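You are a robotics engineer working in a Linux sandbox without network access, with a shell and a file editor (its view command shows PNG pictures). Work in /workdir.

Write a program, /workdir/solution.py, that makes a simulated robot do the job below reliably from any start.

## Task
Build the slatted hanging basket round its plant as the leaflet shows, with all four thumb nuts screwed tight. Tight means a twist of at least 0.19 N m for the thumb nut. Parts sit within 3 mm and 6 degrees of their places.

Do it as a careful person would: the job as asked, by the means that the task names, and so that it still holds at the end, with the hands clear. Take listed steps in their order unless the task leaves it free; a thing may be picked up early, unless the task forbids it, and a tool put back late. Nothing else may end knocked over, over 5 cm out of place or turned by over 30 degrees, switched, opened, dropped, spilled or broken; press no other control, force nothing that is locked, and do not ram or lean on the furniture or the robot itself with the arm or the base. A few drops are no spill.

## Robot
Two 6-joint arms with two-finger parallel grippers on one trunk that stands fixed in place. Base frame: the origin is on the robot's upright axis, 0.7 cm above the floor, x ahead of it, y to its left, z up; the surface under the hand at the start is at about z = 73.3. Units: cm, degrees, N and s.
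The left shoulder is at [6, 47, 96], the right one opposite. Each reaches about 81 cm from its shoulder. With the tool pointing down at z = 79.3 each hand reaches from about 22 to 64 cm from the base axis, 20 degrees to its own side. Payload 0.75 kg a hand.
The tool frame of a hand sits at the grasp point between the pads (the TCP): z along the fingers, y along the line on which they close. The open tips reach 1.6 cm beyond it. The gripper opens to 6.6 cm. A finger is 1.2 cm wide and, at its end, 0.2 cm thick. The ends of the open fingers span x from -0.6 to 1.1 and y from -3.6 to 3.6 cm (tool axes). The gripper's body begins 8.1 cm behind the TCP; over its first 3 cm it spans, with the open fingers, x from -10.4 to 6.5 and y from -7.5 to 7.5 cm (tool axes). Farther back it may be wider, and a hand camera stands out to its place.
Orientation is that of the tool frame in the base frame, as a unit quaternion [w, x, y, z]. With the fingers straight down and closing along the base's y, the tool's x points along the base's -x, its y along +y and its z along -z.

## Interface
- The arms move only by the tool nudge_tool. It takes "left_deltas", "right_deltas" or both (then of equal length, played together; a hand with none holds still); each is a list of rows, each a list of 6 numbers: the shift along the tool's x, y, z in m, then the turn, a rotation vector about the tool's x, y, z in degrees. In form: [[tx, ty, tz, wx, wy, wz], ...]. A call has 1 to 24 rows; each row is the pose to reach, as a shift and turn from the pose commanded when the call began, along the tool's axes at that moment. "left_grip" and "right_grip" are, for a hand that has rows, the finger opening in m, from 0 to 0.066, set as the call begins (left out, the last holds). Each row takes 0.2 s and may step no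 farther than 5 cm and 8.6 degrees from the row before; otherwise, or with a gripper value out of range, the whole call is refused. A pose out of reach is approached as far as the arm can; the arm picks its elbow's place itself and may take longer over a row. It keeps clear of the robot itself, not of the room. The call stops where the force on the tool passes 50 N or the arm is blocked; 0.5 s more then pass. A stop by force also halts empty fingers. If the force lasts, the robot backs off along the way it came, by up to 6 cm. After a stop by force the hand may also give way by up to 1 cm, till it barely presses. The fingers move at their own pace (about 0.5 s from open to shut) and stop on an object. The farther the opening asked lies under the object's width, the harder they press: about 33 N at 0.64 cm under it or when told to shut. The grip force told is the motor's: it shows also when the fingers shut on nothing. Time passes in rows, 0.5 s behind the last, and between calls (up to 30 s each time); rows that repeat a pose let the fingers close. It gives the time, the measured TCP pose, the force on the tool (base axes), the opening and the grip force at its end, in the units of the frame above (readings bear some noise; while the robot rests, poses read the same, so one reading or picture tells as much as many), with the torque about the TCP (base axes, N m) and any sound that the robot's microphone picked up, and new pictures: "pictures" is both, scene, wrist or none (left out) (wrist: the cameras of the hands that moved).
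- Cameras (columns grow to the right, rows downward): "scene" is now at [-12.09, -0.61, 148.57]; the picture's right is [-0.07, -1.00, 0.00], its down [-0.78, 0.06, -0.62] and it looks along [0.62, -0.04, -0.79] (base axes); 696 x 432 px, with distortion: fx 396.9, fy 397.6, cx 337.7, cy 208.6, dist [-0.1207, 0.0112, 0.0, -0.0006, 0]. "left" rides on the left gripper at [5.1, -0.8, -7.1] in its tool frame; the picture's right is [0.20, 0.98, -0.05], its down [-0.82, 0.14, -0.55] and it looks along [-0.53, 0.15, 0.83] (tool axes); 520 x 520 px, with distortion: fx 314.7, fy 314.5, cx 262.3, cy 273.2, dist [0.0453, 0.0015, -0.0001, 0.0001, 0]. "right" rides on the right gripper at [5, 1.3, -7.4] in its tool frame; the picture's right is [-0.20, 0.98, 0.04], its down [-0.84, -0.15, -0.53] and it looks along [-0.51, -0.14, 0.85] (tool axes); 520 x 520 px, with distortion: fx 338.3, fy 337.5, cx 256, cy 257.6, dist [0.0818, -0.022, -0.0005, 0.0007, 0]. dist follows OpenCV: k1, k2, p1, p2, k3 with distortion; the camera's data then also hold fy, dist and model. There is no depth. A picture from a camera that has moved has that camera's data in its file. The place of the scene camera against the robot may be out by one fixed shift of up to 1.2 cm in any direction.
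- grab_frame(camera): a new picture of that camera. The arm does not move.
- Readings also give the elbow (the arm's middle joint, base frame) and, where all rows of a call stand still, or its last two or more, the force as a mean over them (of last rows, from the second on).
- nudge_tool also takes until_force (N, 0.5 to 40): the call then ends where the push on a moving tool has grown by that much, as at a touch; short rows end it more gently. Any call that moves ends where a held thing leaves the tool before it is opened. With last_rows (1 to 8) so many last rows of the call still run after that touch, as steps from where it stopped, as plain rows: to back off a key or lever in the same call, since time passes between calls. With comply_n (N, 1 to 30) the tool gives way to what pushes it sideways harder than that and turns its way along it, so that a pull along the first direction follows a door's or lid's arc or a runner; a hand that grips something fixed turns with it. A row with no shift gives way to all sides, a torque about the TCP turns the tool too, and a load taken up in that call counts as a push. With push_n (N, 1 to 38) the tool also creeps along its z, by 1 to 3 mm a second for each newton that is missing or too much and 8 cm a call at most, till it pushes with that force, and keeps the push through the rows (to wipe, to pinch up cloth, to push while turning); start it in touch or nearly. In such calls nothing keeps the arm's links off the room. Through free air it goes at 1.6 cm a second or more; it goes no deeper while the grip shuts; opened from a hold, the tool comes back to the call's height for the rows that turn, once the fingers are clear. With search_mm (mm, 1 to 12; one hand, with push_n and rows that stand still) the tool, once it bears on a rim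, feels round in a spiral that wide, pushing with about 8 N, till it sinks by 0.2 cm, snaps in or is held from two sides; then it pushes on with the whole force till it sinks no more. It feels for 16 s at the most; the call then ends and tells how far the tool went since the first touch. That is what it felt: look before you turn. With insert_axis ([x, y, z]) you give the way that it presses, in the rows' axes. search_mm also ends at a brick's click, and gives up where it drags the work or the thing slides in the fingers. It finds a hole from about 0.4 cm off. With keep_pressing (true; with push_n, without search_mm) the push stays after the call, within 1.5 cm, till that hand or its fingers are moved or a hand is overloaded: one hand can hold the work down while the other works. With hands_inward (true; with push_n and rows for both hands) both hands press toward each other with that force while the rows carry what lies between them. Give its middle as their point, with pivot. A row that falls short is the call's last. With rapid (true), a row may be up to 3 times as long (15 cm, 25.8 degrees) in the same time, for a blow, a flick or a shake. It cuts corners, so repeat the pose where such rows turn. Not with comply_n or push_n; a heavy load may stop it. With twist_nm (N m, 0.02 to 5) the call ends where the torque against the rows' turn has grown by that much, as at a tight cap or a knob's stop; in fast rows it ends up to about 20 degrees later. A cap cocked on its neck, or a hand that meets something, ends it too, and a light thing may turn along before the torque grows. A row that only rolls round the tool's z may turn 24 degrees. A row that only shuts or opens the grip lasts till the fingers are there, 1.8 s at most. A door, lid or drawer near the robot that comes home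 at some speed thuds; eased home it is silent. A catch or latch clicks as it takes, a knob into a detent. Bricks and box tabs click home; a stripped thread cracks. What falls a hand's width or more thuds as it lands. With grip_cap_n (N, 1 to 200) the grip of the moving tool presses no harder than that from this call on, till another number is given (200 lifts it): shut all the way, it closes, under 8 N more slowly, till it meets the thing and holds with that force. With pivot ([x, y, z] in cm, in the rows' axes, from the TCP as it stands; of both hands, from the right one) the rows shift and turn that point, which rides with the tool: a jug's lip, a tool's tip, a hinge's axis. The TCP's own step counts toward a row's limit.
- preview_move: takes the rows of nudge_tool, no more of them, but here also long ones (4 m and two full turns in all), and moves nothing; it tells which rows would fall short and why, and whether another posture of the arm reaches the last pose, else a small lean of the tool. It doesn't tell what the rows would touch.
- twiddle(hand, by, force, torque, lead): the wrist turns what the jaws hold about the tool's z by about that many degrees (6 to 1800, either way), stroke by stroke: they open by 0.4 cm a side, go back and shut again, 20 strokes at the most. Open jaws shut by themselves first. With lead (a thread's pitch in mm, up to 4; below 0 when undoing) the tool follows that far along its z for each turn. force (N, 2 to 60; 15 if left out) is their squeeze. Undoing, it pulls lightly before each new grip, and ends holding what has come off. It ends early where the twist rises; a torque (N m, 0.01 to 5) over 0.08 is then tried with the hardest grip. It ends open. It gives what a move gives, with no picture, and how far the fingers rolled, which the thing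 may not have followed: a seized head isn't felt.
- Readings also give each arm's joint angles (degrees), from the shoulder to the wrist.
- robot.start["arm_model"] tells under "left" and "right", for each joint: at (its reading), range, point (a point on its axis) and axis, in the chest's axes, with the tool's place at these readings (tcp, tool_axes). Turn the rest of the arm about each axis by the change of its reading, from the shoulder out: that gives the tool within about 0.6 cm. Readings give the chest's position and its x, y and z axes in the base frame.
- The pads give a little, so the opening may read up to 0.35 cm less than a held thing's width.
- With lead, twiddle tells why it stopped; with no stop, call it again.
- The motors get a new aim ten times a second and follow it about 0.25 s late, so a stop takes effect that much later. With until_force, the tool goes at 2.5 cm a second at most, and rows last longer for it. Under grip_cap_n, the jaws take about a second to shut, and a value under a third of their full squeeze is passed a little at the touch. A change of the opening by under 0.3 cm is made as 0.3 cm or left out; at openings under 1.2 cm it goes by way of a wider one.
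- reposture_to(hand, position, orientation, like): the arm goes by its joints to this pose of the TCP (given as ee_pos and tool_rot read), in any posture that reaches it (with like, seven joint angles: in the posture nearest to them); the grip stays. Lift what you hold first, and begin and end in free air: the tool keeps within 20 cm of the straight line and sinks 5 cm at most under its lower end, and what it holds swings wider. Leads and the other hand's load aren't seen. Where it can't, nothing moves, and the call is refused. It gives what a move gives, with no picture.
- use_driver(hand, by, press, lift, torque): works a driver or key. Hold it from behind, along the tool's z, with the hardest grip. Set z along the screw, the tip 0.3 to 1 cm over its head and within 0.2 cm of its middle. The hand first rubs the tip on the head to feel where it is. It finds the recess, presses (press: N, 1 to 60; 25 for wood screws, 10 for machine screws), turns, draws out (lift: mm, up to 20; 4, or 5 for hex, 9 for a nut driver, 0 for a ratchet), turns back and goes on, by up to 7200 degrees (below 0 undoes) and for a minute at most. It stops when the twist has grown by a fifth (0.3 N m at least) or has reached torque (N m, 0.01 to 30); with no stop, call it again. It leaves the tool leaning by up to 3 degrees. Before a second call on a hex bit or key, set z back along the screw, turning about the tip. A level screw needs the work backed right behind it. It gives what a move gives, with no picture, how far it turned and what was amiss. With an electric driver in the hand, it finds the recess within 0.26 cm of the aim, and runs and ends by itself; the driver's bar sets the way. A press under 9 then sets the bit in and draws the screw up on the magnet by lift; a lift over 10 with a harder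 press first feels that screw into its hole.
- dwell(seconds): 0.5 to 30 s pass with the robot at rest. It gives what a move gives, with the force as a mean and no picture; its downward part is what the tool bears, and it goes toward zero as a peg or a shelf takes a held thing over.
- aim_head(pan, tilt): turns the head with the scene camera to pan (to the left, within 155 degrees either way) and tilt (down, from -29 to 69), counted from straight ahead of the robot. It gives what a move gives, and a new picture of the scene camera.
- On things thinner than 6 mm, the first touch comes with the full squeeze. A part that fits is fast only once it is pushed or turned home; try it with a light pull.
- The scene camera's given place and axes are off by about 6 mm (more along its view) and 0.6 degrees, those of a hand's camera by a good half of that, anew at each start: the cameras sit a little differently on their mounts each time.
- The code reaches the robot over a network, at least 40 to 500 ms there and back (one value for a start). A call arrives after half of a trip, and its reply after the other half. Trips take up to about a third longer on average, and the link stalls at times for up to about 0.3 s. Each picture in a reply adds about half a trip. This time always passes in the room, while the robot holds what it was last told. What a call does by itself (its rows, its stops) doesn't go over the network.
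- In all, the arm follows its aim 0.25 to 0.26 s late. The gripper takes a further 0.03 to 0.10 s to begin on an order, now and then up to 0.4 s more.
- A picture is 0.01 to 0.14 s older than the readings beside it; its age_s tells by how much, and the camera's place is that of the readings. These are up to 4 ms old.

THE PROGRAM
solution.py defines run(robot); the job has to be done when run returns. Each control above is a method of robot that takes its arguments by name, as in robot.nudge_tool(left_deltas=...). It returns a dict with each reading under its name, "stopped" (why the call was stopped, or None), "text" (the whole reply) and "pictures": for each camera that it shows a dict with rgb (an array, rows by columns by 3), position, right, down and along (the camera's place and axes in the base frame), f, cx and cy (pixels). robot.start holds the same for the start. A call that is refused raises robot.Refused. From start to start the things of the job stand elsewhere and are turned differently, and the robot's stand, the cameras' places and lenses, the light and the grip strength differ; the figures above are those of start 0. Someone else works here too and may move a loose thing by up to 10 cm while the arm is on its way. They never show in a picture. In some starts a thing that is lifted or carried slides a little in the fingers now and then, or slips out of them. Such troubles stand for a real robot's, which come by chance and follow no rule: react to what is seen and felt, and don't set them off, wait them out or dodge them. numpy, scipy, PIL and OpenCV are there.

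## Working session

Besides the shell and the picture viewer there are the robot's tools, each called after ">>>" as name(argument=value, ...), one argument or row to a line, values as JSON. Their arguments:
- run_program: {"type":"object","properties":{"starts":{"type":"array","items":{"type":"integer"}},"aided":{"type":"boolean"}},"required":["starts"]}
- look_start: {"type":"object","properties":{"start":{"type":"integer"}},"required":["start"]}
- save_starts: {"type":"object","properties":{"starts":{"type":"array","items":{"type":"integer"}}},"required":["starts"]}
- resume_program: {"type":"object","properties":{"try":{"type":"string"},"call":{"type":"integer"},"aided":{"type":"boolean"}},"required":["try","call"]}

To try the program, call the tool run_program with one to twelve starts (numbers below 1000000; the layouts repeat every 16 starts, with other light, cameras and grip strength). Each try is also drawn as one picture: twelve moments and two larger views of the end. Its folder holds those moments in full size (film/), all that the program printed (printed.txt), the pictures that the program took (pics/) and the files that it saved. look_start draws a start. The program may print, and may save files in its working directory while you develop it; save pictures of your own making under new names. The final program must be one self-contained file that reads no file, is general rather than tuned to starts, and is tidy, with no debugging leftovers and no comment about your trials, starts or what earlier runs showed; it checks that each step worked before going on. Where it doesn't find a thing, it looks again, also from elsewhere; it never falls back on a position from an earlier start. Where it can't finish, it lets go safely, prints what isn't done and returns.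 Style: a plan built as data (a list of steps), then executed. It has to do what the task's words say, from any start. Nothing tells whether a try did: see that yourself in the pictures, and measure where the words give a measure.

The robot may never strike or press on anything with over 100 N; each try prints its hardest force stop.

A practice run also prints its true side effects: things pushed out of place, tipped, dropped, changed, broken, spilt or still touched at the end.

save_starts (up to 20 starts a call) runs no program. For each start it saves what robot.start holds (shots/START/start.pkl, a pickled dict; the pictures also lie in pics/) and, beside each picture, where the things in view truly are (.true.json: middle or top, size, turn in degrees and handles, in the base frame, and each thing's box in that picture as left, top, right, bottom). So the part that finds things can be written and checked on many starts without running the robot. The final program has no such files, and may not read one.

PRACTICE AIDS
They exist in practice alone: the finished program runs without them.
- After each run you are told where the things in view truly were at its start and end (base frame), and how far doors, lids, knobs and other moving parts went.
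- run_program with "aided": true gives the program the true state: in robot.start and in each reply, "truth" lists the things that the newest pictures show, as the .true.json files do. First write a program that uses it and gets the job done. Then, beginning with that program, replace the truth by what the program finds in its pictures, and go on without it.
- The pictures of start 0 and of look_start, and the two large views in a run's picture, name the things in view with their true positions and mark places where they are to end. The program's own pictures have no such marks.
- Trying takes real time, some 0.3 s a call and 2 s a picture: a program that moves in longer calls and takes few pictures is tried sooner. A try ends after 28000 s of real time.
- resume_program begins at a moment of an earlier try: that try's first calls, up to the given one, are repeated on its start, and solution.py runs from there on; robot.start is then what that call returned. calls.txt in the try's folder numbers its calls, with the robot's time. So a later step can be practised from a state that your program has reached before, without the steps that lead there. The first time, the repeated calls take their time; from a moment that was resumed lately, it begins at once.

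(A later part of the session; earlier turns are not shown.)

```bash
cd /workdir && cat src/85_build.py
```

```text
# ---------------------------------------------------------------- building

# Twists in N m: the sign that a nut has come down, tight, tight with a margin, and the most that is tried for.
SEATED, TIGHT, ENOUGH, SNUG = 0.13, 0.19, 0.21, 0.25
# Sideways shifts and turns with which one try after another is aimed at a hole.
TRIES = [(0, 0, 0), (0, 0, 0), (0.1, 0, 0), (-0.1, 0, 0), (0, 0.07, 0.6), (0, -0.07, -0.6), (0, 0.1, 0), (0, -0.1, 0)]
NUT_ON_ROD = (0.07, 0.07, 0.4, 0, 0, 0, 0)     # spread of a nut about its seat


def proven(twists):
    """The twist that these readings vouch for: the mean of the highest, less the wrist's friction and their noise."""
    counts = np.arange(len(twists)) + 1
    return np.max((np.cumsum(np.sort(twists)[::-1]) - 0.07) / counts) - 0.02


class Builder(Hand):
    """The hand that builds parts into the basket."""

    weight = 20     # N on a nut while tightening it: more if the basket turns along, less if the fingers slide down

    def measure_floor(self):
        """Measure from several sides how the floor stands."""
        floor = self.bench.floor
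        facing = heading(floor.pose.p - self.arm.shoulder)
        turns = [rot_z(facing + yaw) @ FINGERS_DOWN for yaw in (0, -50, 50)]
        views = []
        if not any(part.built for part in self.bench.parts):
            self.inspect(floor, turns.pop(0))
            views.append(floor.view)
        views += [self.view_basket(turn) for turn in turns]
        measured, share = self.bench.fit_basket(views, (0.3, 0.3, 0.2, 0.7, 0.7, 1.2, 0))
        dev.basket(self.bench, floor.pose, measured, share, views)  # DEV
        if share < 0.55:
            raise Setback("the basket's floor isn't where it was")
        self.bench.move_basket(measured.pose)
        self.bench.site, self.bench.measured = measured.pose, True

    def view_basket(self, turn):
        return self.travel(self.viewpoint(self.bench.floor.at(UP * ROD_TOP), turn, 11), grip=WIDE_OPEN, look=True)

    def measure_basket(self, views, pivot=None):
        """Find where the basket has slid to since it was last measured, or how far it has turned about a pivot."""
        bench, floor, site = self.bench, self.bench.floor, self.bench.site
        top = Pose(UP * ROD_TOP * floor.scale)
        middle = [*floor.pose(top.p)[:2], site(top.p)[2]]
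        last = Pose(middle, rot_z(floor.pose.yaw - site.yaw) @ site.R) @ top.inverse
        guesses = [(last, 0.25), (last, 0.7)]
        if pivot is not None:
            guesses += [(Pose(pivot, rot_z(-turn)) @ last.shifted(-pivot), 0.5) for turn in range(6, 100, 6)]
        measured, share = replace(floor, pose=last), 0.0
        for count, (guess, drift) in enumerate(guesses):
            if count < 2 or share < 0.62:
                bench.move_basket(guess)
                fit = bench.fit_basket(views, spread_about(top, (drift, drift, 0.1, 0.3, 0.3, 5 * drift)))
                if fit[1] > share + 0.05:
                    measured, share = fit
        bench.move_basket(measured.pose if share >= 0.5 else last)
        dev.basket(bench, last, measured, share, views)  # DEV
        if share < 0.5:
            raise Setback("the basket isn't where it was")

    def over(self, seat, height):
        """The tool's pose that has the held part so high above its seat."""
        return self.bench.floor.pose @ seat.raised(height) @ self.hold.inverse

    def clear_of_rods(self, tool):
        return tool.raised(max(2.5, self.bench.floor.at(UP * ROD_TOP)[2] + 3 - tool.p[2]))

    def line_up(self, seat, height):
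        """Bring the held part above its seat, measuring both on the way."""
        tool, floor = self.over(seat, height), self.bench.floor
        aside = np.sign(tool.inverse(floor.pose.p)[1]) * 2.5
        views = [self.travel(self.viewpoint(floor.at(UP * ROD_TOP), tool.R, 11, aside), look=True),
                 self.travel(tool, look=True)]
        self.measure_hold(views)
        self.measure_basket(views)

    def set_plant(self, seat, drop):
        """Stand the pot in its ring."""
        arm, ring = self.arm, (RING_TOP - SIZE["floor"][2]) * self.part.scale
        self.measure_hold([self.part.view])
        self.travel(self.over(seat, 13))
        for x, y, _ in TRIES:
            view = arm.slide(self.over(seat, ring + 1.2), step=1.5, hold=2, look=True)
            self.measure_hold([view])
            aimed = seat.shifted([2 * x, 2 * y, 0])
            arm.slide(self.over(aimed, ring + 0.4), step=0.5, hold=1)
            arm.settle(self.over(aimed, ring + 0.4), 0.06, [self.hold.p], slack=0.25, tries=6)
            if self.lower(self.over(aimed, 0), 0.6) < 0.6:
                self.commit(seat)
                self.release()
                return self.back_off()
        raise Setback("the pot doesn't go into its ring")

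    def thread(self, seat, drop):
        """Slide a slat or a strap down over its two rods."""
        arm, top = self.arm, ROD_TOP * self.part.scale - seat.p[2]
        self.measure_hold([self.part.view])
        for x, y, yaw in TRIES:
            self.line_up(seat, top + 2.2)
            ahead = -np.sign(self.hold.R[0, 0])
            if self._enter(seat @ Pose([x, y * ahead, 0], rot_z(yaw)), top):
                self.commit(seat)
                arm.slide(self.over(seat, min(drop + 0.15, top - 0.9)), step=0.8, hold=1, learn=False, until_force=25)
                dev.log("down", drop, self.arm.pose.p - self.over(seat, drop + 0.15).p, self.arm.force)  # DEV
                self.release()
                return arm.slide(self.clear_of_rods(arm.pose), step=1.5)
            arm.slide(arm.pose.raised(2.5), step=0.8, learn=False)
        raise Setback(f"{NAMES[self.part.kind]} doesn't go over its rods")

    def _enter(self, seat, top):
        """Lower the held part onto the rods' ends. Tells whether both went into its holes."""
        arm, before = self.arm, self.hold
        holes = self.hold(np.array([[-ROD, 0, 0], [ROD, 0, 0]]) * self.part.scale)
        arm.slide(self.over(seat, top + 0.45), step=0.6, hold=1)
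        arm.settle(self.over(seat, top + 0.35), 0.045, holes)
        dev.log("settled", (arm.pose(holes) - self.over(seat, top + 0.35)(holes)).ravel())  # DEV
        for depth in (0.3, 0.9):
            tool = self.over(seat, top - depth)
            view = arm.slide(tool, step=0.35, hold=1, learn=False, look=depth > 0.5)
            dev.log("depth", depth, (arm.pose(holes) - tool(holes)).ravel(), arm.force)  # DEV
            if arm.pose.p[2] - tool.p[2] + arm.force[2] / 40 > 0.55:
                return False
        self.measure_hold([view])
        return abs(to_rotvec(before.R.T @ self.hold.R)[1]) < 2.8

    def commit(self, seat):
        """From here on the held part belongs to the basket, and is not to be carried off again."""
        self.part.pose, self.part.built = self.bench.floor.pose @ seat, True
        self.part = None

    def check_seat(self, part):
        """See that a part sits in its seat; free it if it hangs on its rods."""
        for _ in range(3):
            measured = self.measure_built(part)
            if self.sits(measured, part):
                return
            if part.kind != "plant":
                self.unwedge(measured, part.pose)
        raise Setback(f"{NAMES[part.kind]} doesn't sit in its seat")

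    @staticmethod
    def sits(measured, part):
        return np.abs(measured.skin() - part.skin())[:, 2].max() < 0.55

    def measure_built(self, part):
        """A built-in part as it is seen, from several sides unless it plainly sits in its seat."""
        middle, views, turn = part.pose(UP * part.size[2] / 2), [], self.arm.pose.R

        def fit(height):
            guess = replace(part, pose=part.pose.raised(height))
            edges = self.bench.edges_in_sight(guess, model_edges(part.kind), views, part)
            return fit_edges(guess, views, (0.06, 0.06, 0.4, 0.5, 2, 0.4, 0), edges)

        for yaw in (0, -45, 45):
            views.append(self.travel(self.viewpoint(middle, turn, 16), grip=WIDE_OPEN, look=True))
            self.measure_basket(views)
            measured, share = fit(0)
            dev.fit("seat", part, measured, share, views[-1])  # DEV
            if share > 0.55 and self.sits(measured, part):
                return measured
            turn = rot_z(heading(middle - self.arm.shoulder) + yaw) @ FINGERS_DOWN
        heights = np.arange(0, self.bench.floor.at(UP * ROD_TOP)[2] - part.pose.p[2], 0.7)
        measured, share = max(map(fit, heights), key=lambda found: found[1])
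        dev.fit("hangs", part, measured, share, views[-1])  # DEV
        if share < 0.5:
            raise Setback(f"{NAMES[part.kind]} isn't to be seen in its seat")
        return measured

    def unwedge(self, part, seat):
        """Bring one end of a part that hangs askew on its rods level with the other, so that it slides on."""
        arm, ways = self.arm, self.planner.takes(self.arm, part, [grasp for grasp in part.grasps if grasp.builds])
        if not ways:
            raise Setback(f"{NAMES[part.kind]} hangs on its rods where the hand can't get at it")
        self.grasp = ways[0][1]
        tool, other_end = part.pose @ self.grasp.tool, self.grasp.tool.p * [-1.4, 0, 0]
        self.travel(self.clear_of_rods(tool).raised(6), grip=self.grasp.opening)
        arm.slide(tool.raised(2), step=1.2, hold=1)
        arm.settle(tool.raised(2), 0.15, slack=0.4, tries=3)
        arm.slide(tool, step=0.8, hold=1)
        arm.settle(tool, 0.08, tries=4)
        arm.rest(2, grip=0)
        self.check_grip(part)
        level = seat.raised(part.pose(other_end)[2] - seat(other_end)[2])
        arm.slide(level @ self.grasp.tool, step=0.3, hold=1, learn=False)
        dev.log("levelled", arm.pose.p - (level @ self.grasp.tool).p, arm.force)  # DEV
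        self.release()
        arm.slide(self.clear_of_rods(arm.pose), step=1.5)

    def turning_range(self, tool):
        """The widest run of the last joint's angles in which the hand stays clear of the plant and the leaflet."""
        room = Room(self.bench, [part for part in self.bench.parts if part.kind == "plant"])
        motors = self.arm.reach(Pose(tool.p, self.along_rods(tool.p)))
        angles = np.arange(-160, 161, 8)
        runs = ndimage.label([room.around(self.arm, np.r_[motors[:5], angle], 3.5) > 0.2 for angle in angles])[0]
        if np.bincount(runs, runs > 0).max() < 8:
            raise Setback("there is no room to turn a nut")
        return angles[runs == np.bincount(runs, runs > 0).argmax()][[0, -1]]

    def along_rods(self, place, angle=0.0):
        """The turn of a tool at this place that points down the rods, with its last joint at this angle."""
        floor = self.bench.floor.pose
        turn = floor.R @ rot_z(heading(place - self.arm.shoulder) - floor.yaw) @ FINGERS_DOWN
        return turn @ rot_z(angle - self.arm.reach(Pose(place, turn))[5])

    def start_nut(self, seat, top):
        """Set the held nut on its rod and give it its first turn."""
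        arm, floor, tool = self.arm, self.bench.floor, self.over(seat, 0)
        self.measure_hold([self.part.view])
        first, last = self.turning_range(tool)
        seat = seat @ Pose(R=rot_z(-heading(tool.R.T @ self.along_rods(tool.p, max(first, -135))[:, 0])))
        for x, y, _ in TRIES:
            self.line_up(seat, top + 2.2)
            aimed = seat.shifted([x, y, 0])
            arm.slide(self.over(aimed, top + 0.45), step=0.6, hold=1)
            arm.settle(self.over(aimed, top + 0.35), 0.045, [self.hold.p])
            arm.slide(self.over(aimed, top - 0.7), step=0.3, hold=1, learn=False)
            dev.log("pressed", arm.pose.p - self.over(seat, top).p, arm.force, first, last)  # DEV
            off = floor.pose.inverse(arm.pose(self.hold.p)) - seat.p
            if off[2] < top - 0.45 and norm(off[:2]) < 0.3:
                self.commit(seat)
                arm.press(-4 * UP)
                arm.roll(last)
                arm.press(np.zeros(3))
                return arm.rest(2, grip=self.grasp.width + 1)
            arm.slide(arm.pose.raised(2.5), step=0.8, learn=False)
        raise Setback("a nut doesn't go onto its rod")

    def tighten(self, nut):
        """Turn a nut that is on its rod, stroke by stroke, until the wrist feels it tight. Returns the twist."""
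        arm, opening, grip = self.arm, nut.size[1] + 1, UP * (HUB_TOP + 0.25 + FINGERTIP)
        self.grasp = replace(nut.grasps[0], opening=opening)
        first, last = self.turning_range(nut.pose @ Pose(grip))
        if norm(arm.pose.p - nut.pose(grip)) > 1.5:
            turn = self.along_rods(nut.pose(grip), (first + last) / 2)
            views = [self.view_basket(turn), self.travel(Pose(nut.pose(grip + 3 * UP), turn), grip=opening, look=True)]
            self.measure_basket(views)
            if fit_edges(nut, views, NUT_ON_ROD)[1] < 0.45:
                nut.built = False
                raise Setback("a nut has come off its rod")
            arm.settle(Pose(nut.pose(grip + 2 * UP), turn), 0.1, tries=4)
            arm.slide(Pose(nut.pose(grip), turn), step=0.6, hold=1)
        for _ in range(int(6500 / (last - first))):
            yaw = self.bench.floor.pose.yaw
            try:
                height = self.measure_nut(nut)
            except Setback:
                arm.roll((first + last) / 2)
                height = self.measure_nut(nut)
            if wrap(yaw - self.bench.floor.pose.yaw) > 5:
                self.weight = min(self.weight + 3, 30)
            if proven(nut.twists) >= ENOUGH or sum(twist > SEATED for twist in nut.twists) > 15:
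                break
            arm.settle(Pose(nut.pose(grip), self.along_rods(nut.pose(grip), arm.motors[5])), 0.12, tries=4)
            arm.roll(first)
            if max(nut.twists[-3:]) > SEATED:
                self.stroke(nut, np.linspace(first, first + 40, 6), self.weight, 0.16)
            else:
                angles = np.arange(first, last + 1, 16 if height < 0.17 else 40)
                self.stroke(nut, angles, min(self.weight, 16), 0.06, until=SEATED)
        arm.rest(2, grip=opening)
        arm.slide(arm.pose.raised(3.5), step=1.0)
        dev.log("TIGHT", proven(nut.twists), height)  # DEV
        if proven(nut.twists) < TIGHT or height > 0.5:
            raise Setback("a nut doesn't come tight on its strap")
        return proven(nut.twists)

    def stroke(self, nut, angles, weight, slant, until=np.inf):
        """Grip a nut and turn it through these angles of the last joint, until it is snug or the fingers slip.

        Meanwhile the hand weighs on the basket, down and a little inward, so that it doesn't turn along.
        """
        arm, floor = self.arm, self.bench.floor
        arm.rest(2, grip=0)
        self.check_grip(nut)
        before, inward, twist = arm.pose.p, unit((floor.pose.p - arm.pose.p) * [1, 1, 0]), 0.0
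        felt = len(nut.twists)  # DEV
        arm.press((slant * inward - UP) * weight)
        for angle in angles[1:]:
            arm.roll(angle)
            slipped = twist - arm.twist > SEATED or norm(arm.pose.p - before) > 0.75
            twist = arm.twist
            nut.twists += (twist,)
            if slipped or twist > until or proven(nut.twists) >= SNUG:
                break
        dev.log("stroke", np.array(nut.twists[felt:]), arm.force, arm.pose.p - before, "w", weight)  # DEV
        if before[2] - arm.pose.p[2] > 0.55:
            self.weight = max(weight - 3, 10)
        arm.press(np.zeros(3))
        self.bench.move_basket(floor.pose.shifted((arm.pose.p - before) * [1, 1, 0]))

    def measure_nut(self, nut):
        """Measure the basket, and how high the nut between the open fingers still stands above its seat."""
        view = self.arm.rest(2, grip=self.grasp.opening, look=True)
        self.measure_basket([view], nut.pose.p)
        measured, share = fit_edges(nut, [view], NUT_ON_ROD)
        dev.fit("nut", nut, measured, share, view)  # DEV
        if share < 0.45:
            raise Setback("a nut isn't on its rod")
        return measured.pose.p[2] - nut.pose.p[2]
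```

```bash
cd /workdir && cat src/90_job.py; cat inject.py devlog.py lj.py rp.py ed.py
```

```text
# ---------------------------------------------------------------- the job

class Job:
    """The robot at its table. Each step of the plan is one of these methods."""

    def __init__(self, robot):
        self.robot = robot
        self.arms = {side: Arm(robot, side) for side in ("left", "right")}
        self.bench = self.planner = self.busy = None
        self.hands, self.surveys = {}, 0

    def hand(self, arm):
        """The hand of this arm, once the other one is out of its way."""
        if self.busy is not arm:
            self.park()
        self.busy = arm
        return self.hands[arm]

    def park(self):
        if self.busy:
            self.hands[self.busy].travel(self.busy.above(*SURVEY_VIEWS[-1]))
        self.busy = None

    def look_round(self):
        """Pictures of the table from both hands, from slightly other places each time."""
        shift = np.array([7, -2, 1, 12, 0, 0]) * np.sin(2 * self.surveys)
        self.surveys += 1
        return [arm.swing(arm.above(*(place + shift)), hold=2, grip=WIDE_OPEN, look=True)
                for arm in self.arms.values() for place in SURVEY_VIEWS]

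    def survey(self):
        for arm in self.arms.values():
            bearing = arm.inward * heading(arm.pose.p - arm.shoulder)
            arm.swing(arm.above(bearing, min(arm.reach_to(arm.pose.p), 42), 104, -bearing))
            arm.anchor()
            arm.swing(arm.above(*SURVEY_VIEWS[-1]))
        views = self.look_round()
        height = calibrate(self.arms, views)
        for arm in self.arms.values():
            arm.balance = balance_of([view for view in views if view.arm is arm], height)
        bench = Bench(views, height)
        bench.take_stock(views)
        self.bench, self.planner = bench, Planner(bench, list(self.arms.values()))
        self.hands = {arm: Builder(arm, self.planner) for arm in self.arms.values()}
        dev.bench(bench, views)  # DEV

    def recover(self):
        """After a setback: empty the hand, and see anew where everything is."""
        self.let_go()
        if self.bench:
            self.bench.take_stock(self.look_round())
            dev.bench(self.bench, None)  # DEV
            if self.bench.measured:
                self.make_room()

    def move(self, part, wanted=()):
        """Lay a part upright where the builder can take it with a wanted grasp. Tells whether there was a way."""
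        for _ in range(7):
            move = self.planner.next_move(part, wanted)
            if not move:
                break
            arm, grasp, spot = move
            dev.log("MOVE", arm.side, part.kind, part.tilt, part.pose.p, "to", spot.p, spot.yaw, spot.R[2, 2], grasp.cost)  # DEV
            if self.hand(arm).take(part, grasp):
                self.hand(arm).put_down(spot)
                if not part.tilt:
                    return True
        return False

    def make_room(self):
        for part in self.planner.in_the_way():
            self.move(part)

    def set_floor(self):
        bench, planner = self.bench, self.planner
        bench.site, grasp = planner.choose_site()
        dev.log("SITE", planner.builder.side, bench.floor.pose.p, bench.site.p, bench.site.yaw - bench.floor.pose.yaw)  # DEV
        self.make_room()
        if grasp:
            self.hand(planner.builder).take(bench.floor, planner.floor_grasp(bench.site, bench.loose()) or grasp)
            self.hand(planner.builder).put_down(bench.site)
        self.hand(planner.builder).measure_floor()
        self.make_room()

    def builder(self):
        """The builder's hand, once the floor is known to stand where it can work on it."""
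        if not self.bench.measured:
            if any(part.built for part in self.bench.parts):
                self.hand(self.planner.builder).measure_floor()
            else:
                self.set_floor()
        return self.hand(self.planner.builder)

    def fetch(self, kind, seat):
        """Bring a part of this kind into the builder's hand. Returns its pose in the seat and where to let go."""
        bench, planner = self.bench, self.planner
        for _ in range(6):
            parts = sorted(bench.loose(kind), key=lambda part: planner.builder.reach_to(part.pose.p))
            if not parts:
                raise Setback(f"{NAMES[kind]} is missing")
            fittings = planner.fittings(bench.floor, kind, seat, planner.room(parts[0] if kind == "plant" else None))
            ways = [(cost + fittings[grasp][0], part, grasp) for part in parts if not part.tilt
                    for cost, grasp in planner.takes(planner.builder, part, fittings)]
            if ways:
                cost, part, grasp = min(ways, key=lambda way: way[0])
                _, pose, drop = fittings[grasp]
                dev.log("TAKE", kind, part.pose.p, cost, grasp.cost, "drop", drop)  # DEV
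                if self.builder().take(part, grasp):
                    return bench.floor.pose.inverse @ pose, drop
            elif not fittings or not any(self.move(part, list(fittings)) for part in parts):
                break
        raise Setback(f"no hand can bring {NAMES[kind]} to its seat")

    def build_in(self, kind, seat):
        hand = self.builder()
        if not self.bench.built_at(kind, seat):
            put_in = {"plant": hand.set_plant, "nut": hand.start_nut}.get(kind, hand.thread)
            put_in(*self.fetch(kind, seat))
        if kind != "nut":
            hand.check_seat(self.bench.built_at(kind, seat))

    def tighten(self, seat):
        self.build_in("nut", seat)
        twist = self.builder().tighten(self.bench.built_at("nut", seat))
        print(f"A nut is tight at {twist:.2f} N m.")

    def let_go(self):
        """Empty the hand and take it away from the work."""
        if self.busy:
            self.hands[self.busy].give_up()
            self.park()

    def attempt(self, action, arguments):
        """Carry out a step, recovering after each setback. Returns what kept it from being done, if anything did."""
        trouble = None
        for _ in range(ATTEMPTS):
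            try:
                if trouble:
                    self.recover()
                action(self, *arguments)
                return None
            except Exception as error:
                trouble = error
                print(f"Setback: {error}.")
                dev.trouble(error)  # DEV
        return trouble


ATTEMPTS = 5
LAYERS = ("brown", "brown", "white", "white", "brown", "brown", "strap")
NUT_SEATS = [seat_of("nut", len(LAYERS), corner) for corner in range(4)]

PLAN = [("look over the table", Job.survey, ()),
        ("stand the floor within reach", Job.set_floor, ()),
        ("stand the plant in its ring", Job.build_in, ("plant", seat_of("plant", 0, 0))),
        ("fetch what the basket would put out of reach", Job.make_room, ()),
        *[(f"thread {NAMES[kind]} of layer {layer + 1} on the rods", Job.build_in, (kind, seat_of(kind, layer, side)))
          for layer, kind in enumerate(LAYERS) for side in (-1, 1)],
        *[step for number, seat in enumerate(NUT_SEATS, 1)
          for step in ((f"start nut {number} on its rod", Job.build_in, ("nut", seat)),
                       (f"screw nut {number} tight", Job.tighten, (seat,)))],
        ("see that the plant still stands in its ring", Job.build_in, ("plant", seat_of("plant", 0, 0))),
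        ("take the hands away", Job.let_go, ())]


def run(robot):
    robot = dev.begin(robot)  # DEV
    job = Job(robot)
    for done, (title, action, arguments) in enumerate(PLAN):
        job, skip = dev.step(job, done, title)  # DEV
        if skip: continue  # DEV
        trouble = job.attempt(action, arguments)
        if trouble:
            job.attempt(Job.let_go, ())
            print(f"Could not {title}: {trouble}.")
            print("Not done: " + "; ".join(step[0] for step in PLAN[done:]) + ".")
            return
    print("The basket is built round its plant, with all four nuts tight.")
"""practice only: let go of carried parts now and then, to exercise the recovery"""
import numpy as np, core, devlog
P={'plant':.35,'floor':.4,'brown':.16,'white':.16,'strap':.35,'nut':.3}
def install(p=None,tighten=False,most=8):
    P.update(p or {});take,travel=core.Hand.take,core.Hand.travel;S={'fresh':False,'n':0,'kinds':[]}
    def take2(self,part,grasp):
        r=take(self,part,grasp);S['fresh']=r;return r
    def travel2(self,goal,grip=None,look=False):
        if 'rng' not in S: S['rng']=np.random.default_rng(int(abs(self.bench.height)*1e6))
        rng=S['rng'];fresh,S['fresh']=S['fresh'],False;arm=self.arm;kind=self.part and self.part.kind
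        if fresh and self.part and S['n']<most and rng.random()<P[kind] and not(kind in('plant','floor') and kind in S['kinds']):
            S['n']+=1;S['kinds'].append(kind)
            path=self.planner.room(self.part).route(arm,goal,arm.gap,core.replace(self.part,pose=self.hold).skin())
            k=int(rng.integers(1,max(2,min(len(path)-1,22))))
            arm.follow(path[:k],learn=False);arm.follow(path[k:k+2],learn=False,grip=min(6.6,arm.gap+(1.0 if kind=='plant' else .5)))
            devlog.log('DROPPED',kind,arm.pose.p-[0,0,self.bench.height],'floor frame',self.bench.floor.pose.inverse(arm.pose.p))
            arm.rest(2,grip=0);arm.anchored=False
            raise core.Setback('dropped '+kind)
        return travel(self,goal,grip,look)
    core.Hand.take,core.Hand.travel=take2,travel2
    if not tighten:
        def skip(self,nut):
            if core.norm(self.arm.pose.p-nut.pose.p)<5: self.arm.slide(self.arm.pose.raised(3.5),step=1.0)
            return .3
        core.Builder.tighten=skip
    rec=core.Job.recover
    def recover(self):
        import pickle
        try: rec(self)
        finally: pickle.dump(self,open(f'rc{devlog.n()}.pkl','wb'))
    core.Job.recover=recover
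import numpy as np, cv2, os, time
np.set_printoptions(precision=2,suppress=True,linewidth=220)
robot=None;T0=time.time();ON=True
def n(): return robot.n if robot else 0
def log(*a):
    if ON: print(f'[{n()}]',*[round(float(x),2) if isinstance(x,(float,np.floating)) else x for x in a])
def draw(v,part=None,pts=(),m=None):
    from core import model_edges
    im=v.rgb[...,::-1].copy()
    if part is not None:
        m=model_edges(part.kind) if m is None else m;X=part.at(m[:,0]);f=np.einsum('nkj,nj->nk',m[:,2:]@part.pose.R.T,v.pose.p-X)>0;k=np.where(f.all(1),(m[:,2]*m[:,3]).sum(1)<.9,f.any(1))
        for p in v.project(X[k]):
            x,y=np.round(p).astype(int)
            if 0<=x<519 and 0<=y<519: im[y:y+2,x:x+1]=(255,255,0) if v.clear[y,x] else (0,0,255)
    for p in pts: cv2.drawMarker(im,tuple(np.round(v.project(p)).astype(int).clip(-999,999).tolist()),(0,0,255),0,9,1)
    return im
def save(tag,im):
    if robot: os.makedirs('d',exist_ok=True);cv2.imwrite(f'd/{n():04d}_{tag}.jpg',im)
def fit(tag,old,new,share,view):
    from core import to_rotvec
    d=old.pose.inverse@new.pose;log(tag,old.kind,'share',share,d.p,to_rotvec(d.R),*(['z',new.pose.p[2]] if tag=='look' else []));save(tag,draw(view,new))
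def basket(B,old,new,share,views):
    from core import to_rotvec,UP,ROD_TOP,Pose,model_edges
    t=Pose(UP*ROD_TOP*new.scale);d=(old@t).inverse@new.pose@t;log('basket',share,d.p,to_rotvec(d.R))
    ims=[draw(v,new,m=m) for v,m in zip(views[-2:],B.edges_in_sight(new,np.vstack([model_edges('floor'),model_edges('rods')]),views[-2:]))]
    for k,im in enumerate(ims): save(f'basket{k}',im)
    return ims
def bench(B,v):
    from t5 import plot
    log('bench',B.height,B.floor.scale,''.join(p.kind[0] for p in B.parts));v and save('bench',plot(B,v))
RESUME=None;LAST=99;LOG=None
def log(*a):
    if ON: print(f'[{n()}]',*[round(float(x),2) if isinstance(x,(float,np.floating)) else x for x in a],file=LOG)
def begin(r):
    global robot,LOG
    from dev import Rec
    robot=Rec(r);LOG=open('log.txt','w',buffering=1)
    if RESUME: robot.start=__import__('pickle').load(open('/workdir/shots/0/start.pkl','rb'))
    return robot
def step(job,k,title):
    import pickle
    global RESUME
    if RESUME:
        first,old=pickle.load(open(f'/workdir/runs/{RESUME[0]}/ck{RESUME[1]}.pkl','rb'))
        if k<first: return job,True
        job=old;robot.n=RESUME[1];job.robot=robot;RESUME=None;job.planner.__dict__.setdefault('misses',[])
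        for a in job.arms.values(): a.robot=robot;a.read(robot.last)
    if k>=LAST: return job,True
    log('=== STEP',k,title,'t',robot.last['clock'],'real',round(time.time()-T0))
    if k: pickle.dump((k,job),open(f'ck{robot.n}.pkl','wb'))
    return job,False
def trouble(e):
    import traceback
    log('!!! SETBACK',repr(e))
    if type(e).__name__!='Setback': traceback.print_exc(file=LOG)

def margin(part,up,fallen):
    if fallen[1]>max(up[1]-.06,.6): log('margin',part.kind,part.pose.p[:2],up[1],fallen[1],fallen[0].tilt)
"""load a run's job checkpoint and its views"""
from cv import *; from mont import mont
def job(run,ck=None):
    cks=sorted(int(f.split('/ck')[-1][:-4]) for f in glob.glob(f'/workdir/runs/{run}/ck*.pkl'))
    ck=max(c for c in cks if ck is None or c<=ck)
    return pickle.load(open(f'/workdir/runs/{run}/ck{ck}.pkl','rb'))[1]
_L={}
def calls(run):
    if run not in _L: _L[run]=dev.load('/workdir/runs/'+run)
    return _L[run]
def view(run,J,n,first=0):
    o=calls(run)[n-first][2];c=list(o['pictures'])[0];a=J.arms[c];a.read(o);return View(dev.withrgb(o)['pictures'][c],a)
"""replay a run from a checkpoint: rp.go(run, ck, stop) -> job"""
from lj import *
import core,devlog
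def go(run,ck,stop=None,steps=1):
    k,J=pickle.load(open(f'/workdir/runs/{run}/ck{ck}.pkl','rb'))
    R=dev.Replay('/workdir/runs/'+run,stop);R.n=ck;J.robot=R
    for a in J.arms.values(): a.robot=R
    try:
        for title,action,args in core.PLAN[k:k+steps]: action(J,*args)
    except (dev.End,core.Setback) as e: print('END',repr(e),R.n)
    return J
def rep(f,a,b,n=1):
    p='/workdir/src/'+[x for x in __import__('os').listdir('/workdir/src') if x.startswith(str(f).zfill(2))][0];s=open(p).read()
    assert a in s,(f,a);open(p,'w').write(s.replace(a,b) if n==0 else s.replace(a,b,n))
def between(f,a,b,new):
    p='/workdir/src/'+[x for x in __import__('os').listdir('/workdir/src') if x.startswith(str(f).zfill(2))][0];s=open(p).read()
    i=s.index(a);j=s.index(b,i) if b else len(s);open(p,'w').write(s[:i]+new+s[j:])
```

```bash
cd /workdir && for s in 177 178 183 185 186 187 190; do echo "=== $s"; grep -n "DROPPED\|SETBACK\|bench\|Traceback\|Error\|StopIter" runs/038_start$s/log.txt | tail -14 | cut -c1-170; done
```

```text
=== 177
266:[615] bench 73.76 1.08 pbbbbwwbbbwwfbssnnnn
296:[665] DROPPED strap [ 55.27 -34.75  27.63] floor frame [-11.83  19.32  27.47]
297:[666] !!! SETBACK Setback('dropped strap')
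299:[712] bench 73.76 1.08 pbbbbwwbbbwwbfsnnnn
316:[733] !!! SETBACK Setback('a strap is missing')
319:[776] bench 73.76 1.08 pbbbbwwbbbwwbsfsnnnn
326:[788] DROPPED strap [ 52.48 -38.18  13.63] floor frame [-8.46 22.3  13.51]
327:[789] !!! SETBACK Setback('dropped strap')
329:[835] bench 73.76 1.08 pbbbbwwbbbwwbsfnnnn
330:[835] !!! SETBACK Setback('a strap is missing')
332:[877] bench 73.76 1.08 pbbbbwwbbbwwbsfnnnn
333:[877] !!! SETBACK Setback('a strap is missing')
335:[919] bench 73.76 1.08 pbbbbwwbbbwwbsfnnnn
336:[919] !!! SETBACK Setback('a strap is missing')
=== 178
2:[46] bench 73.17 1.05 fpbbbbbbbbwwwwssnnnn
29:[102] !!! SETBACK Setback("the basket's floor doesn't look as expected")
30:[145] bench 73.17 1.04 fpbbbbbbbwwwwssnnnn
37:[157] DROPPED nut [30.84  8.6  17.87] floor frame [ 2.5  16.56 17.47]
38:[158] !!! SETBACK Setback('dropped nut')
39:[204] bench 73.17 1.04 fpbbbbbbbwwwwssnnnn
43:[209] !!! SETBACK Setback("the basket's floor isn't where it was")
44:[252] bench 73.17 1.04 fpbbbbbbbwwwwssnnnn
48:[257] !!! SETBACK Setback("the basket's floor isn't where it was")
49:[300] bench 73.17 1.04 fpbbbbbbbwwwwssnnnn
53:[305] !!! SETBACK Setback("the basket's floor isn't where it was")
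=== 183
97:Traceback (most recent call last):
109:StopIteration
110:[155] !!! SETBACK StopIteration()
111:Traceback (most recent call last):
129:StopIteration
130:[156] !!! SETBACK StopIteration()
131:Traceback (most recent call last):
149:StopIteration
150:[157] !!! SETBACK StopIteration()
151:Traceback (most recent call last):
169:StopIteration
170:[158] !!! SETBACK StopIteration()
171:Traceback (most recent call last):
189:StopIteration
=== 185
18:[78] DROPPED nut [ 53.45 -10.04  21.69] floor frame [11.8   0.94 21.51]
19:[79] !!! SETBACK Setback('dropped nut')
21:[125] bench 74.4 1.03 fpbbbbbbbbwwwwssnnnn
310:[659] DROPPED strap [ 56.05 -31.81  10.24] floor frame [ 12.66 -18.02  10.05]
311:[660] !!! SETBACK Setback('dropped strap')
313:[706] bench 74.4 1.03 pbbbbbbbbwwwwsfsnnnn
320:[721] DROPPED strap [ 43.04 -13.67  28.83] floor frame [ 2.91  2.11 28.59]
321:[722] !!! SETBACK Setback('dropped strap')
323:[768] bench 74.4 1.03 pbbbbbbbbwwwwsfnnnn
324:[768] !!! SETBACK Setback('a strap is missing')
326:[810] bench 74.4 1.03 pbbbbbbbbwwwwsfnnnn
327:[810] !!! SETBACK Setback('a strap is missing')
329:[852] bench 74.4 1.03 pbbbbbbbbwwwwsfsnnnn
332:[855] !!! SETBACK Setback("a strap doesn't look as expected")
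=== 186
11:[58] !!! SETBACK Setback('dropped brown')
13:[104] bench 74.17 0.99 fpbbbbbbbbwwwwssnnnn
33:[145] !!! SETBACK Setback("a brown slat doesn't look as expected")
35:[188] bench 74.17 1.0 fpbbbbbbbbwwwwssnnnn
69:[261] DROPPED plant [ 44.26 -15.05  22.  ] floor frame [ 6.74 -3.5  22.  ]
70:[262] !!! SETBACK Setback('dropped plant')
72:[308] bench 74.17 0.99 fbbbbbbbbwwwwssnnnn
76:[313] !!! SETBACK Setback('the plant is missing')
78:[356] bench 74.17 0.99 fbbbbbbbbwwwwssnnnn
82:[361] !!! SETBACK Setback('the plant is missing')
83:[404] bench 74.17 0.99 fbbbbbbbbwwwwssnnnn
87:[409] !!! SETBACK Setback('the plant is missing')
88:[452] bench 74.17 0.99 fbbbbbbbbwwwwssnnnn
92:[457] !!! SETBACK Setback('the plant is missing')
=== 187
21:[90] !!! SETBACK Setback('the right arm was stopped: stopped in row 7 (right hand): the held thing left the tool; the commanded pose is now the measured one')
22:[136] bench 74.38 1.08 fpbbbbbbbbwwwwssnnnn
38:[163] !!! SETBACK Setback('the plant has slid in the fingers')
39:[167] !!! SETBACK Setback('the right arm was stopped: stopped in row 6 (right hand): the held thing left the tool; the commanded pose is now the measured one')
41:[217] bench 74.38 1.08 fpbbbbbbbbwwwwssnnnn
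94:[293] !!! SETBACK Setback("a brown slat hangs on its rods where the hand can't get at it")
96:[335] bench 74.38 1.08 pbbfbbbbbbwwwwssnnnn
104:[338] !!! SETBACK Setback("a brown slat hangs on its rods where the hand can't get at it")
106:[380] bench 74.38 1.08 pbbfbbbbbbwwwwssnnnn
114:[383] !!! SETBACK Setback("a brown slat hangs on its rods where the hand can't get at it")
116:[425] bench 74.38 1.08 pbbfbbbbbbwwwwssnnnn
124:[428] !!! SETBACK Setback("a brown slat hangs on its rods where the hand can't get at it")
126:[470] bench 74.38 1.08 pbbfbbbbbbwwwwssnnnn
134:[473] !!! SETBACK Setback("a brown slat hangs on its rods where the hand can't get at it")
=== 190
254:[527] !!! SETBACK Setback('dropped strap')
256:[572] bench 74.68 0.98 pbbbbbbbbwwwwfsnnnn
263:[583] DROPPED strap [ 62.9  -17.19  10.13] floor frame [ -9.97 -22.71  10.03]
264:[584] !!! SETBACK Setback('dropped strap')
266:[630] bench 74.68 0.98 pbbbbbbbbwwwwfsnnnn
283:[663] !!! SETBACK Setback('a strap is missing')
285:[706] bench 74.68 0.98 pbbbbbbbbwwwwsfnnnn
286:[706] !!! SETBACK Setback('a strap is missing')
288:[748] bench 74.68 0.98 pbbbbbbbbwwwwsfnnnn
289:[748] !!! SETBACK Setback('a strap is missing')
291:[790] bench 74.68 0.98 pbbbbbbbbwwwwsfnnnn
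292:[790] !!! SETBACK Setback('a strap is missing')
294:[832] bench 74.68 0.98 pbbbbbbbbwwwwsfnnnn
295:[832] !!! SETBACK Setback('a strap is missing')
```

```bash
cd /workdir && ls runs/038_start177 | head -50; ls runs/038_start177/film; cat mont.py cv.py dev.py t5.py | head -120
```

```text
calls.txt
ck111.pkl
ck129.pkl
ck151.pkl
ck236.pkl
ck261.pkl
ck281.pkl
ck368.pkl
ck405.pkl
ck453.pkl
ck46.pkl
ck509.pkl
ck553.pkl
ck654.pkl
ck67.pkl
ck733.pkl
ck90.pkl
d
film
film.png
log.txt
pics
printed.txt
rc207.pkl
rc340.pkl
rc615.pkl
rc712.pkl
rc789.pkl
rc835.pkl
rc877.pkl
rc919.pkl
rec.pkl
solution.py
00_0s.png
01_48s.png
02_101s.png
03_203s.png
04_319s.png
05_493s.png
06_761s.png
07_940s.png
08_1164s.png
09_1438s.png
10_1774s.png
11_2171s.png
import sys,cv2,numpy as np,os
def mont(files,out,cols=3,rot=False,scale=1):
    ims=[]
    for f in files:
        im=cv2.imread(f) if isinstance(f,str) else f
        if rot: im=im[::-1,::-1].copy()
        if scale!=1: im=cv2.resize(im,None,fx=scale,fy=scale,interpolation=cv2.INTER_AREA if scale<1 else cv2.INTER_CUBIC)
        if isinstance(f,str): cv2.putText(im,os.path.basename(f)[:-4],(3,14),0,.5,(0,0,255),1)
        ims.append(im)
    h=max(i.shape[0] for i in ims);w=max(i.shape[1] for i in ims)
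    ims=[np.pad(i,((0,h-i.shape[0]),(0,w-i.shape[1]),(0,0))) for i in ims]
    while len(ims)%cols: ims.append(0*ims[0])
    cv2.imwrite(out,np.vstack([np.hstack(ims[i:i+cols]) for i in range(0,len(ims),cols)]))
if __name__=='__main__':
    mont(sys.argv[4:],'/workdir/tmp/m.jpg',int(sys.argv[1]),sys.argv[2]=='r',float(sys.argv[3]))
"""cached calibrated views of recorded runs"""
from core import *; import dev, devlog, pickle, os, sys, glob
RUNS={0:'007_start0',1:'007_start1',2:'008_start18',3:'008_start19',4:'008_start20',5:'007_start5',6:'008_start22',7:'008_start23',8:'008_start8',9:'008_start9',10:'008_start26',11:'008_start11',12:'008_start28',13:'008_start13',14:'008_start30'}
def get(run,n=None):
    run=RUNS.get(run,run)
    rp=dev.Replay('/workdir/runs/'+run);arms={s:Arm(rp,s) for s in('left','right')};views=[];scene=[]
    for i,(nm,k,o) in enumerate(rp.L):
        for c in o['pictures']:
            if c!='scene':
                if i: arms[c].read(o);views.append(View(dev.withrgb(o)['pictures'][c],arms[c]));views[-1].call=i
            else: scene.append(View(dev.withrgb(o)['pictures'][c]));scene[-1].call=i
    n=n or (24 if run.startswith('007') else 28)
    f=f'/workdir/cache/{run}.pkl'
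    if not os.path.exists(f):
        z=calibrate(arms,views[:n]);pickle.dump((z,{s:(a.offsets,a.mount.p,a.mount.R) for s,a in arms.items()}),open(f,'wb'))
    z,c=pickle.load(open(f,'rb'))
    for s,a in arms.items(): a.offsets,a.mount,a.calibrated=c[s][0],Pose(*c[s][1:]),True
    for v in views: v.attach(arms[v.side])
    for s,a in arms.items(): a.balance=balance_of([v for v in views[:n] if v.side==s],z)
    return arms,z,views[:n],views[n:],scene,rp.start.get('truth')
if __name__=='__main__':
    for k in list(RUNS)[int(sys.argv[1])::2]:
        a,z,v,e,sc,T=get(k);print(k,round(z,2),min(x['foot_top_z'][0] for x in T[2:]),len(e),len(sc),T[2]['size'],T[0]['size'])
"""development helpers: recorder"""
import pickle, numpy as np, time, cv2
np.set_printoptions(precision=2,suppress=True,linewidth=200)
class Rec:
    def __init__(s,robot,path='rec.pkl'):
        s.r=robot;s.start=robot.start;s.Refused=robot.Refused;s.f=open(path,'wb');s.n=0;s.last=robot.start
        s.put('start',{},robot.start)
    def put(s,name,k,o):
        o=dict(o);o['pictures']={c:{a:b for a,b in p.items() if a!='rgb'} for c,p in o.get('pictures',{}).items()}
        pickle.dump((name,k,o),s.f);s.f.flush()
    def __getstate__(s): return {}
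    def __setstate__(s,d): pass
    def __getattr__(s,name):
        if name.startswith('_') or name=='r': raise AttributeError(name)
        def call(**k):
            o=getattr(s.r,name)(**k);s.n+=1;s.last=o;s.put(name,k,o);return o
        return call
def load(run):
    import glob,os
    out=[];f=open(run+'/rec.pkl','rb')
    while True:
        try: out.append(pickle.load(f))
        except Exception: break
    files={c:sorted(glob.glob(f'{run}/pics/*_{c}.png'),key=lambda x:int(os.path.basename(x).split('_')[0])) for c in('left','right','scene')}
    for n,k,o in out:
        for c,p in o['pictures'].items(): p['file']=files[c].pop(0) if files[c] else None
    return out
def withrgb(o):
    o=dict(o);o['pictures']={c:dict(p,rgb=cv2.imread(p['file'])[:,:,::-1].copy()) for c,p in o['pictures'].items()};return o
class End(BaseException): pass
class Replay:
    class Refused(Exception): pass
    def __init__(s,run,stop=None):
        s.L=load(run);s.start=withrgb(s.L[0][2]);s.n=0;s.stop=stop or len(s.L)-1;s.last=s.start
    def __getstate__(s): return {}
    def __setstate__(s,d): pass
    def __getattr__(s,name):
        if name.startswith('_') or name=='L': raise AttributeError(name)
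        def call(**k):
            s.n+=1
            if s.n>s.stop: raise End('end')
            n,k0,o=s.L[s.n]
            if n!=name or set(k)!=set(k0): raise End(f'diverged at {s.n}: {n} {list(k0)} vs {name} {list(k)}')
            s.last=withrgb(o);return s.last
        return call
from cv import *; import time; from mont import mont
def plot(B,v):
    im=(B.chart(v,0).colour[...,::-1]*150).clip(0,255).astype(np.uint8).copy()
    for m,c in ((B.from_edge>0,(255,255,0)),(B.from_tall==0,(0,0,255)),(B.from_mat<0,(255,0,255))): cv2.drawContours(im,cv2.findContours(m.astype(np.uint8),0,1)[0],-1,c,1)
    for p in B.parts:
        for q in ((p.skin()-B.points[0,0])/B.CELL).round().astype(int): im[q[0]%im.shape[0],q[1]%im.shape[1]]={'brown':(255,0,0),'white':(0,0,0),'strap':(0,255,255),'nut':(0,0,255)}.get(p.kind,(0,255,0))
    return im[::-1,::-1][:,90:]
if __name__=='__main__':
  out=[]
  for k in RUNS:
    a,z,v,e,sc,T=get(k);s=T[2]['size'][0]/15;t0=time.time()
    B=Bench(v,z);B.take_stock(v)
    print(k,round(B.floor.scale/s,3),*[p.kind[0]+('' if p.kind=='nut' else '%.1f'%min(norm(p.pose.p[:2]-t['centre'][:2]) for t in T if p.kind.replace('plant','potted') in t['name'])) for p in B.parts],'%.0fs'%(time.time()-t0))
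    al=B.open&(np.abs(B.floor.pose.inverse(B.points)[...,:2]).max(-1)>7.8*s)&(norm((B.points-B.parts[1].pose.p)[...,:2])>3);ch={h:B.chart(v,h,B.parts[1:2]) for h in(.3,1.3)}
    print('     ',*[f"{kd} {np.array([m[0] for m in ch[.3 if kd=='strap' else 1.3].match(kd,s,al,.1)][n-1:n+1])}" for kd,n in KIT.items()])
    out.append(plot(B,v));pickle.dump((a,B),open(f'cache/bench{k}.pkl','wb'))
  mont(out,'tmp/m.jpg',3,scale=.75)
```

```bash
cd /workdir && sed -n 1,104p runs/038_start187/log.txt | cut -c1-190; ls runs/038_start187/d | sed -n 20,60p | tr '\n' ' '
```

```text
[0] === STEP 0 look over the table t 0.0 real 0
[46] bench 74.38 1.08 fpbbbbbbbbwwwwssnnnn
[46] === STEP 1 stand the floor within reach t 113.9 real 205
[46] SITE right [42.76 -6.35 74.72] [ 46.5  -38.5   74.38] 0.0
[46] MOVE right brown 0 [ 41.7  -42.83  74.87] to [ 46.8  -63.4   74.38] 0.0 1.0 -0.27
[47] look brown share 0.79 [ 0.04 -0.05 -0.04] [-0.14  0.01 -0.17] z 74.83
[48] look brown share 0.75 [ 0.01 -0.02 -0.03] [-0.06  0.07 -0.01] z 74.8
[51] at grasp [-0.03  0.09  0.02] [-0.8 -0.7  1.1]
[52] gap 1.82 1.95
[56] lower 0.0 [ 0.07 -0.1   0.47] [-5.4  1.6  8.8]
[59] MOVE right white 0 [ 45.29 -33.55  74.8 ] to [ 45.   -68.8   74.38] 0.0 1.0 -0.27
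[62] look white share 0.86 [ 0.02 -0.05  0.07] [-0.07  0.01 -0.16] z 74.87
[63] look white share 0.8 [-0.02 -0.03 -0.05] [ 0.    0.07 -0.01] z 74.82
[70] at grasp [ 0.01 -0.07  0.09] [ 1.2  0.1 -3.7]
[71] gap 1.85 1.95
[75] lower 0.0 [ 0.33 -0.18  0.57] [-6.6  3.1 12.6]
[81] look floor share 0.96 [ 0.02 -0.05 -0.08] [-0.03  0.15  0.03] z 74.64
[82] look floor share 0.94 [-0.01  0.01  0.  ] [ 0.01  0.37 -0.02] z 74.64
[87] at grasp [0.07 0.07 0.01] [-2.2 -3.4 -0.9]
[88] gap 5.61 5.52
[90] !!! SETBACK Setback('the right arm was stopped: stopped in row 7 (right hand): the held thing left the tool; the commanded pose is now the measured one')
[136] bench 74.38 1.08 fpbbbbbbbbwwwwssnnnn
[136] SITE right [42.26 -6.92 74.69] [ 46.5  -38.5   74.38] 0.0
[138] look floor share 0.97 [0.03 0.06 0.01] [-0.    0.17 -0.28] z 74.7
[139] look floor share 0.97 [-0.01 -0.   -0.01] [-0.03  0.33  0.08] z 74.69
[142] at grasp [0.01 0.01 0.08] [2.5 2.1 0.7]
[143] gap 5.61 5.51
[148] lower 0.0 [ 0.05 -0.    0.43] [-3.6 -0.6 10.1]
[152] look floor share 0.93 [-0.03 -0.06  0.42] [ 0.02  0.02 -0.2 ] z 74.8
[155] basket 0.79 [ 0.09 -0.02  0.04] [ 0.18  0.28 -0.05]
[155] === STEP 2 stand the plant in its ring t 404.5 real 381
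[155] TAKE plant [ 39.38 -19.06  74.89] 1.79 1.4 drop 0
[157] look plant share 0.83 [ 0.01  0.07 -0.02] [ 1.01  2.02 -0.11] z 74.87
[158] look plant share 0.63 [-0.04  0.03  0.12] [ 0.01 -1.94  0.17] z 74.99
[161] at grasp [ 0.06 -0.11  0.02] [-2.4 -1.8  2.6]
[162] gap 6.01 6.04
[163] hold plant share 0.33 [-0.14 -0.07  0.41] [-0.04  1.9   0.05]
[163] !!! SETBACK Setback('the plant has slid in the fingers')
[167] !!! SETBACK Setback('the right arm was stopped: stopped in row 6 (right hand): the held thing left the tool; the commanded pose is now the measured one')
[172] lower 0.0 [0.93 0.42 2.77] [-6.6  5.  28.1]
[217] bench 74.38 1.08 fpbbbbbbbbwwwwssnnnn
[217] SITE right [ 46.68 -38.49  74.77] [ 46.68 -38.49  74.77] 0.0
[218] look floor share 0.96 [-0.05  0.01 -0.  ] [ 0.09 -0.04 -0.09] z 74.77
[221] basket 0.77 [ 0.07 -0.02  0.01] [0.13 0.25 0.  ]
[221] TAKE plant [ 54.09 -55.34  75.18] 1.8 1.4 drop 0
[222] look plant share 0.82 [-0.2  -0.05 -0.11] [-0.52  2.74 -0.01] z 75.07
[223] look plant share 0.63 [-0.15 -0.03  0.1 ] [ 0.77 -0.27  0.04] z 75.18
[226] at grasp [ 0.03 -0.02  0.02] [-3.5  1.4  1.6]
[227] gap 6.04 6.06
[228] hold plant share 0.55 [ 0.24  0.06 -0.15] [-0.09 -0.59 -0.03]
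[231] hold plant share 0.64 [ 0.1  -0.    0.01] [ 0.01 -0.42 -0.01]
[240] lower 0.0 [0.06 0.05 0.19] [-3.4 -3.1 -1.3]
[241] lower -0.25 [ 0.11 -0.13  0.17] [-0.4 -1.   5.9]
[245] basket 0.81 [-0.    0.11  0.06] [-0.18  0.07  0.08]
[245] seat plant share 0.73 [-0.    0.03  0.3 ] [-0.39 -0.35  0.  ]
[245] === STEP 3 fetch what the basket would put out of reach t 631.5 real 531
[245] === STEP 4 thread a brown slat of layer 1 on the rods t 631.5 real 531
[245] TAKE brown [ 64.6  -27.46  74.81] 3.69 0.53 drop 0.7
[246] look brown share 0.87 [-0.15  0.11 -0.17] [ 0.17  0.42 -0.31] z 74.64
[247] look brown share 0.84 [-0.01 -0.01  0.03] [0.04 0.01 0.1 ] z 74.66
[250] at grasp [ 0.04 -0.06  0.04] [-3.5 -3.5  0.6]
[251] gap 1.85 1.95
[252] hold brown share 0.8 [ 0.    0.03 -0.07] [ 0.17 -0.71  0.65]
[255] hold brown share 0.82 [0.01 0.01 0.06] [-0.16  0.36 -0.17]
[255] basket 0.81 [-0.   -0.07  0.09] [-0.04  0.19  0.04]
[257] settled [0.02 0.02 0.07 0.02 0.03 0.05]
[258] depth 0.3 [-0.02 -0.03  0.1  -0.02 -0.02  0.06] [-0.3  0.   1.7]
[259] depth 0.9 [0.02 0.04 0.05 0.02 0.03 0.06] [0.1 0.3 1.8]
[259] hold brown share 0.82 [ 0.    0.01 -0.03] [-0.04 -0.23 -0.04]
[260] down 0.7 [0.02 0.02 0.16] [ 1.  -1.2  2.1]
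[264] basket 0.86 [0.02 0.06 0.04] [-0.35  0.21 -0.01]
[264] seat brown share 0.95 [ 0.01 -0.05  0.02] [ 0.1  -0.01 -0.04]
[264] === STEP 5 thread a brown slat of layer 1 on the rods t 672.4 real 559
[264] TAKE brown [ 40.35 -24.78  74.82] 4.63 -0.27 drop 3.5
[265] look brown share 0.85 [ 0.04 -0.11 -0.11] [-0.13  0.05 -0.16] z 74.7
[266] look brown share 0.8 [0.02 0.01 0.  ] [-0.08 -0.06  0.1 ] z 74.71
[268] at grasp [-0.03  0.02  0.02] [-0.8 -0.6  1.9]
[269] gap 1.85 1.95
[270] hold brown share 0.79 [ 0.04 -0.08 -0.19] [ 0.17  1.18 -0.22]
[273] hold brown share 0.77 [ 0.   -0.02 -0.07] [ 0.34  0.32 -0.21]
[273] basket 0.78 [ 0.01 -0.06 -0.  ] [ 0.05 -0.23  0.12]
[284] settled [ 0.05 -0.   -0.09  0.05 -0.   -0.04]
[285] depth 0.3 [ 0.05 -0.06 -0.    0.05  0.04 -0.01] [0.1 0.2 2.4]
[286] depth 0.9 [ 0.08 -0.08  0.04  0.08 -0.01  0.04] [-0.1 -0.2  2.1]
[286] hold brown share 0.72 [ 0.   -0.01  0.02] [ 0.03 -0.19 -0.04]
[287] down 3.5 [ 0.11 -0.05  0.03] [0.2 0.  2.6]
[291] basket 0.74 [-0.02  0.02  0.12] [-0.02 -0.22 -0.17]
[291] seat brown share 0.81 [ 0.03 -0.01  0.8 ] [-0.06 -3.02 -0.11]
[292] basket 0.71 [-0.   -0.01  0.11] [ 0.   -0.19 -0.04]
[292] seat brown share 0.86 [ 0.04 -0.02  0.76] [-0.08 -3.2  -0.15]
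[293] basket 0.69 [0.02 0.02 0.09] [-0.11 -0.07  0.14]
[293] seat brown share 0.87 [ 0.06 -0.02  0.68] [-0.04 -3.37 -0.22]
[293] hangs brown share 0.87 [ 0.06 -0.02  0.69] [-0.04 -3.28 -0.24]
[293] !!! SETBACK Setback("a brown slat hangs on its rods where the hand can't get at it")
[335] find basket 1 0.75 [ 0.02  0.02 -0.1 ] -0.01
[335] bench 74.38 1.08 pbbfbbbbbbwwwwssnnnn
[336] basket 0.71 [-0.06  0.03 -0.02] [-0.26 -0.25  0.27]
[336] seat brown share 0.88 [ 0.04 -0.09  0.46] [ 0.22 -3.12 -0.3 ]
[337] basket 0.69 [-0.01 -0.05  0.02] [-0.1  -0.28 -0.16]
[337] seat brown share 0.82 [-0.02 -0.03  0.87] [ 0.07 -2.57 -0.26]
[338] basket 0.71 [0.02 0.02 0.01] [-0.19 -0.14  0.06]
[338] seat brown share 0.9 [ 0.06 -0.05  0.58] [ 0.17 -4.47 -0.16]
[338] hangs brown share 0.9 [ 0.06 -0.05  0.58] [ 0.17 -4.47 -0.16]
[338] !!! SETBACK Setback("a brown slat hangs on its rods where the hand can't get at it")
0223_look.jpg 0228_hold.jpg 0231_hold.jpg 0245_basket0.jpg 0245_seat.jpg 0246_look.jpg 0247_look.jpg 0252_hold.jpg 0255_basket0.jpg 0255_basket1.jpg 0255_hold.jpg 0259_hold.jpg 0264_basket0.jpg 0264_seat.jpg 0265_look.jpg 0266_look.jpg 0270_hold.jpg 0273_basket0.jpg 0273_basket1.jpg 0273_hold.jpg 0286_hold.jpg 0291_basket0.jpg 0291_seat.jpg 0292_basket0.jpg 0292_basket1.jpg 0292_seat.jpg 0293_basket0.jpg 0293_basket1.jpg 0293_hangs.jpg 0293_seat.jpg 0336_basket0.jpg 0336_seat.jpg 0337_basket0.jpg 0337_basket1.jpg 0337_seat.jpg 0338_basket0.jpg 0338_basket1.jpg 0338_hangs.jpg 0338_seat.jpg 0381_basket0.jpg 0381_seat.jpg 
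```

```bash
cd /workdir && d=runs/038_start187/d; python mont.py 3 r 1 $d/0291_seat.jpg $d/0292_seat.jpg $d/0293_seat.jpg $d/0163_hold.jpg $d/0228_hold.jpg $d/0245_seat.jpg
```

```text
(no output)
```

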